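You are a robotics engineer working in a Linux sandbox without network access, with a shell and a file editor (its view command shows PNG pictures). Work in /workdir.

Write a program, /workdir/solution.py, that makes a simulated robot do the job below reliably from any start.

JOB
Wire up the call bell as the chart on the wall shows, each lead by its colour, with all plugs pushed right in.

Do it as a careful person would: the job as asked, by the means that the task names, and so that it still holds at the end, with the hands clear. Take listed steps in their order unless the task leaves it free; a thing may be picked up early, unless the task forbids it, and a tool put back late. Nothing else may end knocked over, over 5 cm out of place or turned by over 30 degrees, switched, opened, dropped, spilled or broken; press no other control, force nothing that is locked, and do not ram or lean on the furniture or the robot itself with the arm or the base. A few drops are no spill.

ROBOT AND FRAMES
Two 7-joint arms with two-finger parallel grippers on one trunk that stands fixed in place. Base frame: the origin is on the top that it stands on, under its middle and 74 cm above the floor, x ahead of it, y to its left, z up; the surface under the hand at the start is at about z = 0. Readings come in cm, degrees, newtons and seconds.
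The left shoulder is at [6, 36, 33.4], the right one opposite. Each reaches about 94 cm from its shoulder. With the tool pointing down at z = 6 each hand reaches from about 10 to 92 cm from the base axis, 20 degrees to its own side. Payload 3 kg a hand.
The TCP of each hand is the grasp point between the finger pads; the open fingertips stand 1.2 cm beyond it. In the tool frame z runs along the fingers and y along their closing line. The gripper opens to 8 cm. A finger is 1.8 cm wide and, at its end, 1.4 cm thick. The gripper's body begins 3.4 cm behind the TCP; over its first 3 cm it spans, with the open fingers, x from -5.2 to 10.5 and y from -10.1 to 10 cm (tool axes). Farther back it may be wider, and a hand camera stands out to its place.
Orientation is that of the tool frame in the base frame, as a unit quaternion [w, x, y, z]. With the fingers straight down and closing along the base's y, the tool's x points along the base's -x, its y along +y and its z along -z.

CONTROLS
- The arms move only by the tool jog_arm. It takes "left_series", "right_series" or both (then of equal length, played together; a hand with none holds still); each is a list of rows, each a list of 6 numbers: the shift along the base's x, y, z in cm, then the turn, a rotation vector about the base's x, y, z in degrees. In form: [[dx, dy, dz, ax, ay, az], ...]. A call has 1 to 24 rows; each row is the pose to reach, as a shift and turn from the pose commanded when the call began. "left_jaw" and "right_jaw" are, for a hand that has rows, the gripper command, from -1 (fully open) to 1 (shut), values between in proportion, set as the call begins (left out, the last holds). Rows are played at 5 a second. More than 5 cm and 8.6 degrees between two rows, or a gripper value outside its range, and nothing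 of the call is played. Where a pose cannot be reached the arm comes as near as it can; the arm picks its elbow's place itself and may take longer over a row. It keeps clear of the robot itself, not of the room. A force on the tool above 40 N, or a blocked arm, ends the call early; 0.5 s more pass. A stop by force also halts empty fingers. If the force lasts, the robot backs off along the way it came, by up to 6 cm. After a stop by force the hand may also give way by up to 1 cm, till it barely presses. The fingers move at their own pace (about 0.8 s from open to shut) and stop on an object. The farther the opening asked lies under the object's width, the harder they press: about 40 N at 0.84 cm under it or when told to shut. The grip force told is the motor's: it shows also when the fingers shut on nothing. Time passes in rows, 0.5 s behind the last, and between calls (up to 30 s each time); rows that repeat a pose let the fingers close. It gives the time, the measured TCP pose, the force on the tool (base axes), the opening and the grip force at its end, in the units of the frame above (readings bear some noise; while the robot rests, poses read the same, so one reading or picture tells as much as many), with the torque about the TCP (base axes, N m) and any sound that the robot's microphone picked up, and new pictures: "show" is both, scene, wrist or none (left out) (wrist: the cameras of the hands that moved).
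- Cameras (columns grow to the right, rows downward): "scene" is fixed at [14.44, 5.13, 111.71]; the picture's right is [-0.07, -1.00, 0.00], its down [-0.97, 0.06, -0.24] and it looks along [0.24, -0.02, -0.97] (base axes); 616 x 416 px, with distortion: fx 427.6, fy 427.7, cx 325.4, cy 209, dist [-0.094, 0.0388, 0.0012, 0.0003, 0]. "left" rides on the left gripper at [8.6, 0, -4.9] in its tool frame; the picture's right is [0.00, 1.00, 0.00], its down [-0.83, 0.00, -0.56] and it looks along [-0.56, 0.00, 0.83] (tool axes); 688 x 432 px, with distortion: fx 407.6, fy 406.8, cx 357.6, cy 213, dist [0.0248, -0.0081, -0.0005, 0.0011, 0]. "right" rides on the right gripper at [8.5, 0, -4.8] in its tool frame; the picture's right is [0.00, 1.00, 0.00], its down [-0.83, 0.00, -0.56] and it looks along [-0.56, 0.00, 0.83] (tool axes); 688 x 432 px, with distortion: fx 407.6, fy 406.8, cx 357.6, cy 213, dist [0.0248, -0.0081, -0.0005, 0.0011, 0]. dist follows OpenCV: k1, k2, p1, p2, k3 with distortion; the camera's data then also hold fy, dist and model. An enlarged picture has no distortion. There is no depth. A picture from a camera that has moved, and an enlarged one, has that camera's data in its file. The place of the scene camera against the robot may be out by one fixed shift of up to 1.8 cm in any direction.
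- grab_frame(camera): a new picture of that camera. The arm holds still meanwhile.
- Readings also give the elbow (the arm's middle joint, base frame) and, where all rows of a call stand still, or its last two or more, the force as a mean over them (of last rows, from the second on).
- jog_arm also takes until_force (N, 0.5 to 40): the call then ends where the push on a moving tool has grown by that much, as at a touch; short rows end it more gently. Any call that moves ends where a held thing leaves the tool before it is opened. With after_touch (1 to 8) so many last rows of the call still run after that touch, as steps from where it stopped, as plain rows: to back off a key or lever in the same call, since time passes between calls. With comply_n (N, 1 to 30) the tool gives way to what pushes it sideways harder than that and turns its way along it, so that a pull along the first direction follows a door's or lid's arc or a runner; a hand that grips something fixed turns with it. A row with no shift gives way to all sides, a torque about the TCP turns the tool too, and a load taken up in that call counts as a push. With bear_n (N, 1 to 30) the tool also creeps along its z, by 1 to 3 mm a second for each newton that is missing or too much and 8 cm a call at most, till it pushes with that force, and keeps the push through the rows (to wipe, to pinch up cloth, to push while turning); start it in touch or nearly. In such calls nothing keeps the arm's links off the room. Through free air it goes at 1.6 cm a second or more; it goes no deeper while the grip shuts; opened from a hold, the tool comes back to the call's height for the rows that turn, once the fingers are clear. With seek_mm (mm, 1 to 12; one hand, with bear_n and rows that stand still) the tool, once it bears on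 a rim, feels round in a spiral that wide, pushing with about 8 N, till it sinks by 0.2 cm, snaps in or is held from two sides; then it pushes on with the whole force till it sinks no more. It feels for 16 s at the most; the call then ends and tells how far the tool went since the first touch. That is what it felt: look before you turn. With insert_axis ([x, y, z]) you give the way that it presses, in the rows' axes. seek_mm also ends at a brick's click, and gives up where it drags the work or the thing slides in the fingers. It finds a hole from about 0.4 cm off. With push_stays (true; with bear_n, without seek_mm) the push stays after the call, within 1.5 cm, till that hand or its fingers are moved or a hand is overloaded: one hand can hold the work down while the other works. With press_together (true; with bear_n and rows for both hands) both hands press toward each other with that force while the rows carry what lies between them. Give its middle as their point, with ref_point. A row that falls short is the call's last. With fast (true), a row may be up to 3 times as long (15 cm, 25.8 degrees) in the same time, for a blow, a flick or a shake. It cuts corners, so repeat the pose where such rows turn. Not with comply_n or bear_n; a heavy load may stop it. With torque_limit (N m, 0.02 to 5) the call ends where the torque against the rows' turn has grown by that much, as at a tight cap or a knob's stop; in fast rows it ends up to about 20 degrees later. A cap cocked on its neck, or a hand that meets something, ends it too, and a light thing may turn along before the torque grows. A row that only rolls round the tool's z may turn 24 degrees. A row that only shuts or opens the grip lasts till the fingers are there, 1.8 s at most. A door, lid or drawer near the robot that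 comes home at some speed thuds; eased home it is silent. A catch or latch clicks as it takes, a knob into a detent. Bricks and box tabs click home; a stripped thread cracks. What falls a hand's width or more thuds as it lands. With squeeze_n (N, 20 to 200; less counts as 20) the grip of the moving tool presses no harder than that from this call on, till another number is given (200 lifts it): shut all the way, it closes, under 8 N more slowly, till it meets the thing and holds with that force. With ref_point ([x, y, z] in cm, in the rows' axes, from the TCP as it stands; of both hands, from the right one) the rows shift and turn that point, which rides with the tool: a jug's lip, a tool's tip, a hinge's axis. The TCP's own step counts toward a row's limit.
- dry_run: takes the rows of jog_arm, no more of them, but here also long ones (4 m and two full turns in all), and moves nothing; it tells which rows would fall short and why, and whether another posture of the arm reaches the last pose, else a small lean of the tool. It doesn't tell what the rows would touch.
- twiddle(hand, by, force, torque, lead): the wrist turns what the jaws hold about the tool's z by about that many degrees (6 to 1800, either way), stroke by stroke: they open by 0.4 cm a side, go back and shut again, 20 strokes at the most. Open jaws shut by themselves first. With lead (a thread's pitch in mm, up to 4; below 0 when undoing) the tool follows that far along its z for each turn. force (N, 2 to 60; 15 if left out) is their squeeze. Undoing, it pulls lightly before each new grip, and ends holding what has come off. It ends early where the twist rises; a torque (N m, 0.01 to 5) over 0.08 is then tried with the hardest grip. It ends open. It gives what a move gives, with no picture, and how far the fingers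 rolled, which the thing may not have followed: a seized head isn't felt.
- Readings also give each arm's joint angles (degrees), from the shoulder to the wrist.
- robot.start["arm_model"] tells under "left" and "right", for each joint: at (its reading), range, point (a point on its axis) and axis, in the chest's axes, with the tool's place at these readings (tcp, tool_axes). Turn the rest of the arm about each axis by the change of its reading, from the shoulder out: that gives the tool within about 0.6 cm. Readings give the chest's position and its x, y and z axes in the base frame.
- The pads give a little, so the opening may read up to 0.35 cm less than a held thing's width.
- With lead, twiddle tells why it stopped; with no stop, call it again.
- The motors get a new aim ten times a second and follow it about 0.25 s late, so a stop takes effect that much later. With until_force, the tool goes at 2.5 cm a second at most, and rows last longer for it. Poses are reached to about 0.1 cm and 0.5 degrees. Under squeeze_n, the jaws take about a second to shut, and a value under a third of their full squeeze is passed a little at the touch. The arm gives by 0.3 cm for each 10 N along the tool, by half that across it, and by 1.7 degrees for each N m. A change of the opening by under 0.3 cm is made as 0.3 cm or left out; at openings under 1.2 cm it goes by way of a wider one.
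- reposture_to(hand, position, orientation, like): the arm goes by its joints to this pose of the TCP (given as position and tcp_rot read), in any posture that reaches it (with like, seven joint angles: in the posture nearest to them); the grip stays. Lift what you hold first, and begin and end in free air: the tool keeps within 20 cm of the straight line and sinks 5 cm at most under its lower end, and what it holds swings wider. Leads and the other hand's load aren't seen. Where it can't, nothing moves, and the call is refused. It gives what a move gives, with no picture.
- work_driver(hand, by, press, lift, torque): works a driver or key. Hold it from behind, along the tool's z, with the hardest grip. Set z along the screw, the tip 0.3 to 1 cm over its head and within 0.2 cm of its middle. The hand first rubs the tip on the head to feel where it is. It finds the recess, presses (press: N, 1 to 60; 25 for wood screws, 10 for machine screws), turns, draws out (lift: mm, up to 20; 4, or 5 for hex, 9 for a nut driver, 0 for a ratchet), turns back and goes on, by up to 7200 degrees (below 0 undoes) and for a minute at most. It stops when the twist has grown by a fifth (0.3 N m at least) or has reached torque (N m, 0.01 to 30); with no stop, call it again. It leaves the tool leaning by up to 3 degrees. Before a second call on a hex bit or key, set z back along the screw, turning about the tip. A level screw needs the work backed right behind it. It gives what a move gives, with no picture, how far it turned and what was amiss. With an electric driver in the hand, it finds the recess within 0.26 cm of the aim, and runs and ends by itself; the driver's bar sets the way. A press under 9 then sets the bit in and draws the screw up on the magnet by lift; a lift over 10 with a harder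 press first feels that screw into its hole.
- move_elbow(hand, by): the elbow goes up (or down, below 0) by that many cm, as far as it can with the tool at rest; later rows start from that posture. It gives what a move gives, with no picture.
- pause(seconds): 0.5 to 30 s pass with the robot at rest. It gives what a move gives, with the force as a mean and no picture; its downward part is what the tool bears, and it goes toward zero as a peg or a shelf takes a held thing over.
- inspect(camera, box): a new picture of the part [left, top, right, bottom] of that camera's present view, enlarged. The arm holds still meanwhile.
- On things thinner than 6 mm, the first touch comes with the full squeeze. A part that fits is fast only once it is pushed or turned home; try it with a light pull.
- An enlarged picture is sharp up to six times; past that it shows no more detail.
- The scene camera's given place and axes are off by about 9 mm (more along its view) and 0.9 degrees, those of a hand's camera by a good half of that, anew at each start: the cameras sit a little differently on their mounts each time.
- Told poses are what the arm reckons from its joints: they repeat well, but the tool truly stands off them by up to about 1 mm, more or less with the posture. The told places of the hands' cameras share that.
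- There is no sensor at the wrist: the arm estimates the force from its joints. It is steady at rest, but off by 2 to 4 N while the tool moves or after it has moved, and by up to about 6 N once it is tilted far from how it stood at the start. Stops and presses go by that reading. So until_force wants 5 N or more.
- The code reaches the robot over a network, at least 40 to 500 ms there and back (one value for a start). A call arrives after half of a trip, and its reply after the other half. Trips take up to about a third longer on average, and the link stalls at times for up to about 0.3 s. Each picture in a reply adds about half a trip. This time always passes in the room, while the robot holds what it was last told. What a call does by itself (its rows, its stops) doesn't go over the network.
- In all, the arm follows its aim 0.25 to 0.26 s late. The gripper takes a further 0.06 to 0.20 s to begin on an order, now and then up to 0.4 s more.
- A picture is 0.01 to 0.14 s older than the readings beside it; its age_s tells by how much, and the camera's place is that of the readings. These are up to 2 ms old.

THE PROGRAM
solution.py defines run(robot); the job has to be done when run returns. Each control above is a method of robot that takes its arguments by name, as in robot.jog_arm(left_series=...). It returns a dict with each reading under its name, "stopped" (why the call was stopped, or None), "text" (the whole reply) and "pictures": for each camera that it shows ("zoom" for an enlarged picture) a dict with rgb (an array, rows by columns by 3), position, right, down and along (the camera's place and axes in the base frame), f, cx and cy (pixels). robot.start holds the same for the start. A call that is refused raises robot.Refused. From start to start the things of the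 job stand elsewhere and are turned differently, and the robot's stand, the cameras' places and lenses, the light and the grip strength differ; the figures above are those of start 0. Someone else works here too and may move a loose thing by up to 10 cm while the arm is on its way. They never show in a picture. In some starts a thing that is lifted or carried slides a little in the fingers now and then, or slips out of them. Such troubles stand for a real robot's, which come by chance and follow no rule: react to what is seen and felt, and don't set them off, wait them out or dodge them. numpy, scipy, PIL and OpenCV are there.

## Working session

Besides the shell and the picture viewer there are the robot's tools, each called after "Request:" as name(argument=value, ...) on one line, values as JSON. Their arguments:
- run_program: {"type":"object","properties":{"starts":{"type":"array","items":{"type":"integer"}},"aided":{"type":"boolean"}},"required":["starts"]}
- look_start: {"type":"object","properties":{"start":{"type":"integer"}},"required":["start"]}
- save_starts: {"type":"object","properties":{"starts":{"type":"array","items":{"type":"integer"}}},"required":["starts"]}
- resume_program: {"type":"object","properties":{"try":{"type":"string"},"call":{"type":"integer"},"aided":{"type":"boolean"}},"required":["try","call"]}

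Start 0 reads:
time: 0.0
left_position: [50.4, 24.32, 26.53]
left_tcp_rot: [0.0, 0.0, 1.0, 0.0]
left_force: [0.0, 0.0, 0.0]
left_moment: [0.0, 0.0, 0.0]
left_opening: 8.01
left_grip_force: 0.0
left_joint angles: [8.9, -10.1, 5.8, 140.7, 1.3, 49.4, 13.7]
left_elbow: [8.4, 34.81, 65.99]
right_position: [50.44, -24.32, 29.72]
right_tcp_rot: [0.0, 0.0, 1.0, 0.0]
right_force: [0.0, 0.0, 0.0]
right_moment: [0.0, 0.0, 0.0]
right_opening: 8.01
right_grip_force: 0.1
right_joint angles: [8.4, -12.8, 6.2, 138.2, 1.7, 54.5, 13.5]
right_elbow: [6.89, -34.99, 66.01]
chest position: [0.01, 0.0, 33.4]
chest axes: [[1.0, 0.0, 0.0], [0.0, 1.0, 0.0], [0.0, 0.0, 1.0]]
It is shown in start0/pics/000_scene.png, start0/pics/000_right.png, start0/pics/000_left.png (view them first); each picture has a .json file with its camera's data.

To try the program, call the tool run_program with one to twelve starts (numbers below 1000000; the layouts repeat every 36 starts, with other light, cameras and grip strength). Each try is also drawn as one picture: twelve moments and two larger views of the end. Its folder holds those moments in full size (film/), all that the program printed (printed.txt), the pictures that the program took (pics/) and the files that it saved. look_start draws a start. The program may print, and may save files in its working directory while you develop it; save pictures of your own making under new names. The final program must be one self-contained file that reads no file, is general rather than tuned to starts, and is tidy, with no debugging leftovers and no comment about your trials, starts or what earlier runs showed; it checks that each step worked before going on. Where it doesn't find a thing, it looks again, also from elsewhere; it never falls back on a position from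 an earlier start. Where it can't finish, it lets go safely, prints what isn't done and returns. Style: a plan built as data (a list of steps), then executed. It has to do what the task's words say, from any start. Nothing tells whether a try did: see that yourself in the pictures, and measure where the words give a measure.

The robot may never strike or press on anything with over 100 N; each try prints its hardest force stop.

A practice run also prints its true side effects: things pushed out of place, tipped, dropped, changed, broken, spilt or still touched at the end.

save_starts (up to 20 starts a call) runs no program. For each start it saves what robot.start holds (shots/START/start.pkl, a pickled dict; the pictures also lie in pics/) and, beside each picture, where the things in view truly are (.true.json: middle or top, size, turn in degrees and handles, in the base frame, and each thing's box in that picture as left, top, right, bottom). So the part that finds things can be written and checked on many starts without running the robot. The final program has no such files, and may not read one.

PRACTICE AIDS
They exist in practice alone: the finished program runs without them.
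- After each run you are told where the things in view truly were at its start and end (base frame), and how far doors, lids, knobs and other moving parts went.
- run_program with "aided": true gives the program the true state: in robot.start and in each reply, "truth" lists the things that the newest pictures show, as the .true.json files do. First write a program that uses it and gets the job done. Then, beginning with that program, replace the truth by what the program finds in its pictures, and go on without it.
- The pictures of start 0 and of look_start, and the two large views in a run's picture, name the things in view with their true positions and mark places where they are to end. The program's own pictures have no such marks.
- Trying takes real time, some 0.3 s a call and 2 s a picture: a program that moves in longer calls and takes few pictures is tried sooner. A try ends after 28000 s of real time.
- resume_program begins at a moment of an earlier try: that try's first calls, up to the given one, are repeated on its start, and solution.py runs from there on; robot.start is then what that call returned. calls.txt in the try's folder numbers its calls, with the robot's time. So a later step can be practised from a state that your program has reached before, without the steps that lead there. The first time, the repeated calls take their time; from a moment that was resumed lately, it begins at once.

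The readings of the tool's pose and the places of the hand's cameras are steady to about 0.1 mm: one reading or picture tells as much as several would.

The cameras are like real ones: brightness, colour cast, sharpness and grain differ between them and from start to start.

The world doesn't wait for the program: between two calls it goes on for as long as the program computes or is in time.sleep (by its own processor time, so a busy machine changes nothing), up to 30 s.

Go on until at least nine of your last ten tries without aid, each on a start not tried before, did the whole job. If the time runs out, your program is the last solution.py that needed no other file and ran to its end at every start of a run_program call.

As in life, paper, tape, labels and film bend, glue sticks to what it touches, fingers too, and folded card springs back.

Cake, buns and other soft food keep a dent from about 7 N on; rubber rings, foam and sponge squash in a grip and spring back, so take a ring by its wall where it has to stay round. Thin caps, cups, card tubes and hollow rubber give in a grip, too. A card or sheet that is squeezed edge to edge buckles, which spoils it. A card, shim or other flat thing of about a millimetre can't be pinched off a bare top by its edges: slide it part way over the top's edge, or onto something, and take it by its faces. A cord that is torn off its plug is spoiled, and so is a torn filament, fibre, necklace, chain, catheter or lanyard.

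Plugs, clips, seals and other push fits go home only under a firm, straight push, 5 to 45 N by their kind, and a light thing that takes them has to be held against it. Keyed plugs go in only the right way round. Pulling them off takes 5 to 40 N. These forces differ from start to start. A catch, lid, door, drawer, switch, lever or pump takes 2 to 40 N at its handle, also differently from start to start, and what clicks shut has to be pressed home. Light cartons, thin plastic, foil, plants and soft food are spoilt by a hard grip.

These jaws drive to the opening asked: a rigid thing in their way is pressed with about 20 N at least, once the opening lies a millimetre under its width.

```bash
cd /workdir; ls -laR . | head -50; cat start0/pics/*.json; nproc; free -g; python3 -c "import cv2, scipy, numpy; print(cv2.__version__, scipy.__version__, numpy.__version__)"
```

```text
.:
total 16
drwxr-xr-x  4 agent agent 4096 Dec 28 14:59 .
drwxr-xr-x 22 root  root  4096 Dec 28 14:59 ..
drwxr-xr-x  2 agent agent 4096 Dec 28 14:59 pics
drwxr-xr-x  3 agent agent 4096 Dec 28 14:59 start0

./pics:
total 8
drwxr-xr-x 2 agent agent 4096 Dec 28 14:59 .
drwxr-xr-x 4 agent agent 4096 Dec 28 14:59 ..

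./start0:
total 12
drwxr-xr-x 3 agent agent 4096 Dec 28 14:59 .
drwxr-xr-x 4 agent agent 4096 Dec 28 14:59 ..
drwxr-xr-x 2 agent agent 4096 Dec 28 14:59 pics

./start0/pics:
total 1188
drwxr-xr-x 2 agent agent   4096 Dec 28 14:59 .
drwxr-xr-x 3 agent agent   4096 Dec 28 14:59 ..
-rw-r--r-- 1 agent agent    272 Jan  1  1970 000_left.json
-rw-r--r-- 1 agent agent 356742 Jan  1  1970 000_left.png
-rw-r--r-- 1 agent agent    273 Jan  1  1970 000_right.json
-rw-r--r-- 1 agent agent 413170 Jan  1  1970 000_right.png
-rw-r--r-- 1 agent agent    273 Jan  1  1970 000_scene.json
-rw-r--r-- 1 agent agent 420829 Jan  1  1970 000_scene.png
{"position": [41.77, 24.39, 31.38], "right": [0.0003, 1.0, 0.0002], "down": [0.8274, -0.0003, 0.5616], "along": [0.5616, -0.0001, -0.8274], "f": 407.6, "cx": 357.6, "cy": 213.0, "fy": 406.8, "dist": [0.0248, -0.0081, -0.0005, 0.0011, 0], "model": "radial", "age_s": 0.038}{"position": [41.91, -24.24, 34.48], "right": [0.0013, 1.0, -0.0002], "down": [0.8273, -0.0009, 0.5618], "along": [0.5618, -0.001, -0.8273], "f": 407.6, "cx": 357.6, "cy": 213.0, "fy": 406.8, "dist": [0.0248, -0.0081, -0.0005, 0.0011, 0], "model": "radial", "age_s": 0.037}{"position": [14.44, 5.13, 111.71], "right": [-0.0658, -0.9978, 0.0], "down": [-0.9687, 0.0638, -0.2398], "along": [0.2393, -0.0158, -0.9708], "f": 427.6, "cx": 325.4, "cy": 209.0, "fy": 427.7, "dist": [-0.094, 0.0388, 0.0012, 0.0003, 0], "model": "radial", "age_s": 0.102}2
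               total        used        free      shared  buff/cache   available
Mem:               3           0           3           0           0           3
Swap:              0           0           0
4.12.0 1.16.1 2.3.5
```

View /workdir/start0/pics/000_scene.png

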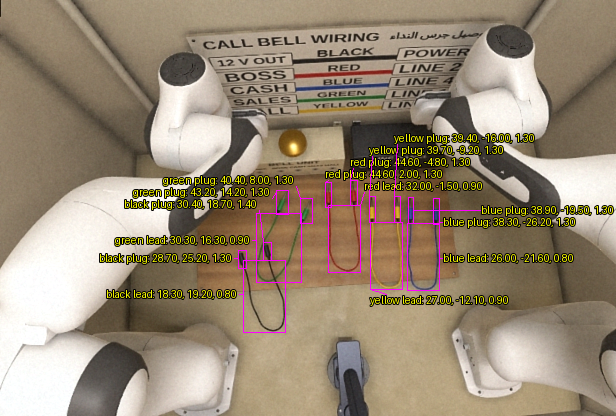

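View /workdir/start0/pics/000_right.png

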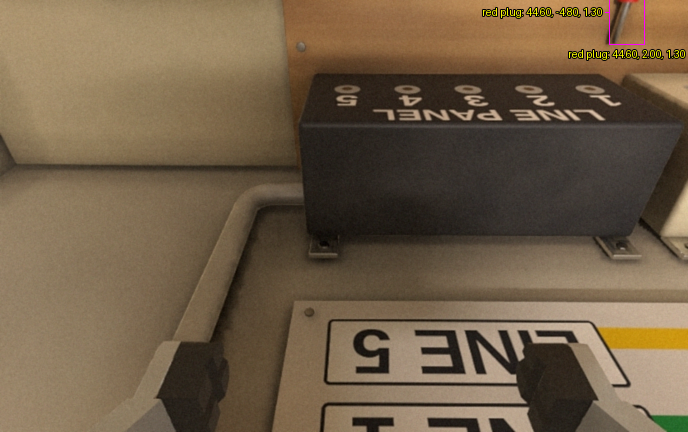

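View /workdir/start0/pics/000_left.png

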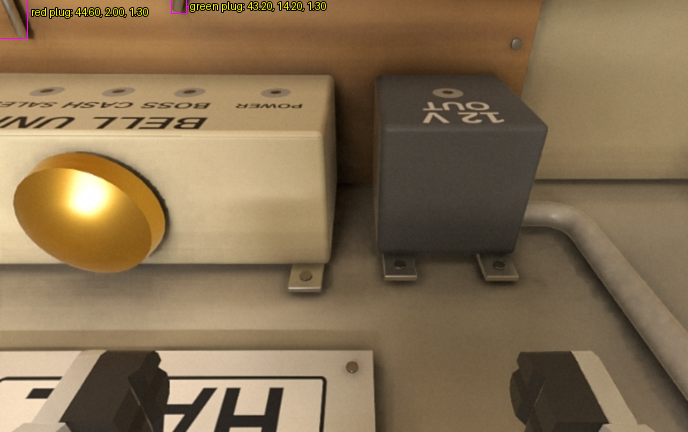

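Request:
save_starts(starts=[0,1,2,3,4,5,6,7,8,9,10,11,12,13,14,15,16,17,18,19])

```text
shots/0: start.pkl, pics/000_scene.true.json, pics/000_right.true.json, pics/000_left.true.json
shots/1: start.pkl, pics/000_scene.true.json, pics/000_right.true.json, pics/000_left.true.json
shots/2: start.pkl, pics/000_scene.true.json, pics/000_right.true.json, pics/000_left.true.json
shots/3: start.pkl, pics/000_scene.true.json, pics/000_right.true.json, pics/000_left.true.json
shots/4: start.pkl, pics/000_scene.true.json, pics/000_right.true.json, pics/000_left.true.json
shots/5: start.pkl, pics/000_scene.true.json, pics/000_right.true.json, pics/000_left.true.json
shots/6: start.pkl, pics/000_scene.true.json, pics/000_right.true.json, pics/000_left.true.json
shots/7: start.pkl, pics/000_scene.true.json, pics/000_right.true.json, pics/000_left.true.json
shots/8: start.pkl, pics/000_scene.true.json, pics/000_right.true.json, pics/000_left.true.json
shots/9: start.pkl, pics/000_scene.true.json, pics/000_right.true.json, pics/000_left.true.json
shots/10: start.pkl, pics/000_scene.true.json, pics/000_right.true.json, pics/000_left.true.json
shots/11: start.pkl, pics/000_scene.true.json, pics/000_right.true.json, pics/000_left.true.json
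shots/12: start.pkl, pics/000_scene.true.json, pics/000_right.true.json, pics/000_left.true.json
shots/13: start.pkl, pics/000_scene.true.json, pics/000_right.true.json, pics/000_left.true.json
shots/14: start.pkl, pics/000_scene.true.json, pics/000_right.true.json, pics/000_left.true.json
shots/15: start.pkl, pics/000_scene.true.json, pics/000_right.true.json, pics/000_left.true.json
shots/16: start.pkl, pics/000_scene.true.json, pics/000_right.true.json, pics/000_left.true.json
shots/17: start.pkl, pics/000_scene.true.json, pics/000_right.true.json, pics/000_left.true.json
shots/18: start.pkl, pics/000_scene.true.json, pics/000_right.true.json, pics/000_left.true.json
shots/19: start.pkl, pics/000_scene.true.json, pics/000_right.true.json, pics/000_left.true.json
```

Request:
look_start(start=1)

```text
time: 0.0
left_position: [52.8, 18.55, 28.75]
left_tcp_rot: [0.0, 0.0, 1.0, 0.0]
left_force: [0.0, 0.0, 0.0]
left_moment: [0.0, 0.0, 0.0]
left_opening: 8.0
left_grip_force: 0.1
left_joint angles: [11.7, -5.2, 8.6, 131.6, 1.0, 53.6, 19.7]
left_elbow: [10.9, 33.7, 65.6]
right_position: [44.78, -18.73, 33.93]
right_tcp_rot: [-0.001, 0.001, 1.0, 0.0]
right_force: [0.0, 0.0, 0.0]
right_moment: [0.0, 0.0, 0.0]
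right_opening: 8.0
right_grip_force: 0.1
right_joint angles: [63.1, -26.9, -35.9, 139.7, -17.1, 63.7, 38.2]
right_elbow: [6.5, -45.6, 64.6]
chest position: [0.01, -0.01, 33.4]
chest axes: [[1.0, -0.0002, 0.0], [0.0002, 1.0, 0.0], [0.0, 0.0, 1.0]]
head pan, tilt: [7.7, 61.9]
pictures: runs/002_start1/pics/000_scene.png, runs/002_start1/pics/000_right.png, runs/002_start1/pics/000_left.png
```

```bash
cd /workdir; ls shots/0 shots/0/pics; cat shots/0/pics/000_scene.true.json; echo; python3 -c "
import pickle
d=pickle.load(open('shots/0/start.pkl','rb'))
for k,v in d.items():
    if k=='pictures':
        for c,p in v.items():
            print(c,{a:(b.shape if a=='rgb' else b) for a,b in p.items()})
    else: print(k,':',v)
"
```

```text
shots/0:
pics
start.pkl

shots/0/pics:
000_left.json
000_left.png
000_left.true.json
000_right.json
000_right.png
000_right.true.json
000_scene.json
000_scene.png
000_scene.true.json
{"time_s": 0.0, "things": [{"name": "black lead", "centre": [18.3, 19.2, 0.8], "corners": [[28.2, 18.2, 1.4], [26.5, 24.7, 1.3], [10.9, 19.6, 0.2], [11.6, 15.6, 0.3]], "top_z": 1.4, "box": [243, 260, 285, 332]}, {"name": "black plug", "centre": [28.7, 25.2, 1.3], "size": [1.4, 1.4, 5.0], "yaw": -76.0, "tilt": 90, "foot_top_z": [0.6, 2.0], "box": [238, 250, 246, 268]}, {"name": "black plug", "centre": [30.4, 18.7, 1.4], "size": [1.4, 1.4, 5.0], "yaw": -78.0, "tilt": 88, "foot_top_z": [0.6, 2.1], "box": [263, 242, 271, 260]}, {"name": "green lead", "centre": [30.3, 16.3, 0.9], "corners": [[40.2, 15.6, 1.3], [24.8, 21.2, 0.8], [22.8, 17.6, 0.8], [37.4, 9.4, 1.3]], "top_z": 1.3, "box": [256, 213, 301, 282]}, {"name": "green plug", "centre": [43.2, 14.2, 1.3], "size": [1.4, 1.4, 7.0], "yaw": -115.0, "tilt": 90, "foot_top_z": [0.6, 2.0], "box": [276, 190, 288, 214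]}, {"name": "green plug", "centre": [40.4, 8.0, 1.3], "size": [1.4, 1.4, 7.0], "yaw": -115.0, "tilt": 90, "foot_top_z": [0.6, 2.0], "box": [300, 198, 312, 223]}, {"name": "red lead", "centre": [32.0, -1.5, 0.9], "corners": [[41.3, -4.8, 1.3], [41.3, 2.0, 1.3], [25.7, 1.2, 0.8], [25.2, -4.2, 0.8]], "top_z": 1.3, "box": [328, 205, 360, 272]}, {"name": "red plug", "centre": [44.6, 2.0, 1.3], "size": [1.4, 1.4, 7.0], "yaw": -90.0, "tilt": 90, "foot_top_z": [0.6, 2.0], "box": [325, 182, 331, 207]}, {"name": "red plug", "centre": [44.6, -4.8, 1.3], "size": [1.4, 1.4, 7.0], "yaw": -90.0, "tilt": 90, "foot_top_z": [0.6, 2.0], "box": [350, 180, 357, 205]}, {"name": "yellow lead", "centre": [27.0, -12.1, 0.9], "corners": [[36.4, -9.1, 1.3], [20.6, -9.5, 0.8], [19.9, -14.5, 0.8], [36.1, -15.9, 1.3]], "top_z": 1.3, "box": [370, 222, 402, 289]}, {"name": "yellow plug", "centre": [39.7, -9.2, 1.3], "size": [1.4, 1.4, 7.0], "yaw": -93.0, "tilt": 90, "foot_top_z": [0.6, 2.0], "box": [369, 196, 375, 222]}, {"name": "yellow plug", "centre": [39.4, -16.0, 1.3], "size": [1.4, 1.4, 7.0], "yaw": -93.0, "tilt": 90, "foot_top_z": [0.6, 2.0], "box": [394, 196, 400, 222]}, {"name": "blue lead", "centre": [26.0, -21.6, 0.8], "corners": [[35.6, -19.2, 1.3], [19.1, -18.6, 0.8], [18.6, -23.3, 0.8], [35.0, -25.9, 1.3]], "top_z": 1.3, "box": [407, 223, 439, 290]}, {"name": "blue plug", "centre": [38.9, -19.5, 1.3], "size": [1.4, 1.4, 7.0], "yaw": -96.0, "tilt": 90, "foot_top_z": [0.6, 2.0], "box": [408, 197, 413, 223]}, {"name": "blue plug", "centre": [38.3, -26.2, 1.3], "size": [1.4, 1.4, 7.0], "yaw": -96.0, "tilt": 90, "foot_top_z": [0.6, 2.0], "box": [433, 198, 439, 224]}]}
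stopped : None
text : time: 0.0
left_position: [50.4, 24.32, 26.53]
left_tcp_rot: [0.0, 0.0, 1.0, 0.0]
left_force: [0.0, 0.0, 0.0]
left_moment: [0.0, 0.0, 0.0]
left_opening: 8.01
left_grip_force: 0.0
left_joint angles: [8.9, -10.1, 5.8, 140.7, 1.3, 49.4, 13.7]
left_elbow: [8.4, 34.81, 65.99]
right_position: [50.44, -24.32, 29.72]
right_tcp_rot: [0.0, 0.0, 1.0, 0.0]
right_force: [0.0, 0.0, 0.0]
right_moment: [0.0, 0.0, 0.0]
right_opening: 8.01
right_grip_force: 0.1
right_joint angles: [8.4, -12.8, 6.2, 138.2, 1.7, 54.5, 13.5]
right_elbow: [6.89, -34.99, 66.01]
chest position: [0.01, 0.0, 33.4]
chest axes: [[1.0, 0.0, 0.0], [0.0, 1.0, 0.0], [0.0, 0.0, 1.0]]
time : 0.0
left_position : [50.4, 24.32, 26.53]
left_tcp_rot : [0.0, 0.0, 1.0, 0.0]
left_force : [0.0, 0.0, 0.0]
left_moment : [0.0, 0.0, 0.0]
left_opening : 8.01
left_grip_force : 0.0
left_joint angles : [8.9, -10.1, 5.8, 140.7, 1.3, 49.4, 13.7]
left_elbow : [8.4, 34.81, 65.99]
right_position : [50.44, -24.32, 29.72]
right_tcp_rot : [0.0, 0.0, 1.0, 0.0]
right_force : [0.0, 0.0, 0.0]
right_moment : [0.0, 0.0, 0.0]
right_opening : 8.01
right_grip_force : 0.1
right_joint angles : [8.4, -12.8, 6.2, 138.2, 1.7, 54.5, 13.5]
right_elbow : [6.89, -34.99, 66.01]
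chest position : [0.01, 0.0, 33.4]
chest axes : [[1.0, 0.0, 0.0], [0.0, 1.0, 0.0], [0.0, 0.0, 1.0]]
scene {'position': array([ 14.44,   5.13, 111.71]), 'right': array([-0.0658, -0.9978,  0.    ]), 'down': array([-0.9687,  0.0638, -0.2398]), 'along': array([ 0.2393, -0.0158, -0.9708]), 'f': 427.6, 'cx': 325.4, 'cy': 209.0, 'fy': 427.7, 'dist': array([-0.094 ,  0.0388,  0.0012,  0.0003,  0.    ]), 'model': 'radial', 'age_s': 0.102, 'rgb': (416, 616, 3)}
right {'position': array([ 41.91, -24.24,  34.48]), 'right': array([ 1.3e-03,  1.0e+00, -2.0e-04]), 'down': array([ 0.8273, -0.0009,  0.5618]), 'along': array([ 0.5618, -0.001 , -0.8273]), 'f': 407.6, 'cx': 357.6, 'cy': 213.0, 'fy': 406.8, 'dist': array([ 0.0248, -0.0081, -0.0005,  0.0011,  0.    ]), 'model': 'radial', 'age_s': 0.037, 'rgb': (432, 688, 3)}
left {'position': array([41.77, 24.39, 31.38]), 'right': array([3.e-04, 1.e+00, 2.e-04]), 'down': array([ 8.274e-01, -3.000e-04,  5.616e-01]), 'along': array([ 5.616e-01, -1.000e-04, -8.274e-01]), 'f': 407.6, 'cx': 357.6, 'cy': 213.0, 'fy': 406.8, 'dist': array([ 0.0248, -0.0081, -0.0005,  0.0011,  0.    ]), 'model': 'radial', 'age_s': 0.038, 'rgb': (432, 688, 3)}
arm_model : {'left': {'at': [8.92, -10.13, 5.77, 140.69, 1.33, 49.41, 13.73], 'range': [[-164.0, 164.0], [-99.0, 99.0], [-164.0, 164.0], [6.0, 174.0], [-164.0, 164.0], [-33.0, 179.0], [-209.0, 119.0]], 'point': [[6.0, 36.0, 0.0], [6.0, 36.0, 0.0], [0.51, 36.86, 31.11], [8.37, 34.79, 32.55], [41.85, 26.41, 13.82], [41.85, 26.41, 13.82], [50.4, 24.32, 3.12]], 'axis': [[0.0, 0.0, -1.0], [0.155, 0.9879, 0.0], [0.1737, -0.0273, -0.9844], [0.252, 0.9676, 0.0177], [-0.7375, 0.1802, 0.6509], [0.2374, 0.9714, 0.0001], [0.0002, -0.0002, 1.0]], 'slides': [False, False, False, False, False, False, False], 'tcp': [50.4, 24.32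, -6.88], 'tool_axes': [[-1.0, 0.0, 0.0002], [0.0, 1.0, 0.0002], [-0.0002, 0.0002, -1.0]]}, 'right': {'at': [8.4, -12.76, 6.16, 138.23, 1.67, 54.48, 13.47], 'range': [[-164.0, 164.0], [-99.0, 99.0], [-164.0, 164.0], [6.0, 174.0], [-164.0, 164.0], [-33.0, 179.0], [-209.0, 119.0]], 'point': [[6.0, -36.0, 0.0], [6.0, -36.0, 0.0], [-0.9, -37.02, 30.82], [6.88, -34.98, 32.63], [41.88, -26.37, 17.03], [41.88, -26.37, 17.03], [50.44, -24.32, 6.33]], 'axis': [[0.0, 0.0, 1.0], [-0.1461, 0.9893, 0.0], [-0.2185, -0.0323, 0.9753], [-0.2487, 0.9683, -0.0237], [0.7915, 0.1891, -0.5811], [-0.2323, 0.9726, 0.0], [-0.0002, 0.0, -1.0]], 'slides': [False, False, False, False, False, False, False], 'tcp': [50.44, -24.32, -3.67], 'tool_axes': [[-1.0, 0.0006, 0.0002], [0.0006, 1.0, 0.0], [-0.0002, 0.0, -1.0]]}}
```

Request:
save_starts(starts=[20,21,22,23,24,25,26,27,28,29,30,31,32,33,34,35])

```text
shots/20: start.pkl, pics/000_scene.true.json, pics/000_right.true.json, pics/000_left.true.json
shots/21: start.pkl, pics/000_scene.true.json, pics/000_right.true.json, pics/000_left.true.json
shots/22: start.pkl, pics/000_scene.true.json, pics/000_right.true.json, pics/000_left.true.json
shots/23: start.pkl, pics/000_scene.true.json, pics/000_right.true.json, pics/000_left.true.json
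shots/24: start.pkl, pics/000_scene.true.json, pics/000_right.true.json, pics/000_left.true.json
shots/25: start.pkl, pics/000_scene.true.json, pics/000_right.true.json, pics/000_left.true.json
shots/26: start.pkl, pics/000_scene.true.json, pics/000_right.true.json, pics/000_left.true.json
shots/27: start.pkl, pics/000_scene.true.json, pics/000_right.true.json, pics/000_left.true.json
shots/28: start.pkl, pics/000_scene.true.json, pics/000_right.true.json, pics/000_left.true.json
shots/29: start.pkl, pics/000_scene.true.json, pics/000_right.true.json, pics/000_left.true.json
shots/30: start.pkl, pics/000_scene.true.json, pics/000_right.true.json, pics/000_left.true.json
shots/31: start.pkl, pics/000_scene.true.json, pics/000_right.true.json, pics/000_left.true.json
shots/32: start.pkl, pics/000_scene.true.json, pics/000_right.true.json, pics/000_left.true.json
shots/33: start.pkl, pics/000_scene.true.json, pics/000_right.true.json, pics/000_left.true.json
shots/34: start.pkl, pics/000_scene.true.json, pics/000_right.true.json, pics/000_left.true.json
shots/35: start.pkl, pics/000_scene.true.json, pics/000_right.true.json, pics/000_left.true.json
```

```bash
cd /workdir; mkdir -p tmp; cat > tmp/sheet.py <<'E'
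import cv2,pickle,numpy as np,sys
for b in range(4):
    ims=[]
    for s in range(b*9,b*9+9):
        d=pickle.load(open(f'shots/{s}/start.pkl','rb'))
        im=d['pictures']['scene']['rgb'][:,:,::-1].copy()
        cv2.putText(im,str(s),(5,25),0,0.9,(0,0,255),2)
        ims.append(cv2.resize(im,(616,416)))
    cv2.imwrite(f'tmp/sheet{b}.png',np.vstack([np.hstack(ims[i*3:i*3+3]) for i in range(3)]))
E
python3 tmp/sheet.py
```

```text
(no output)
```

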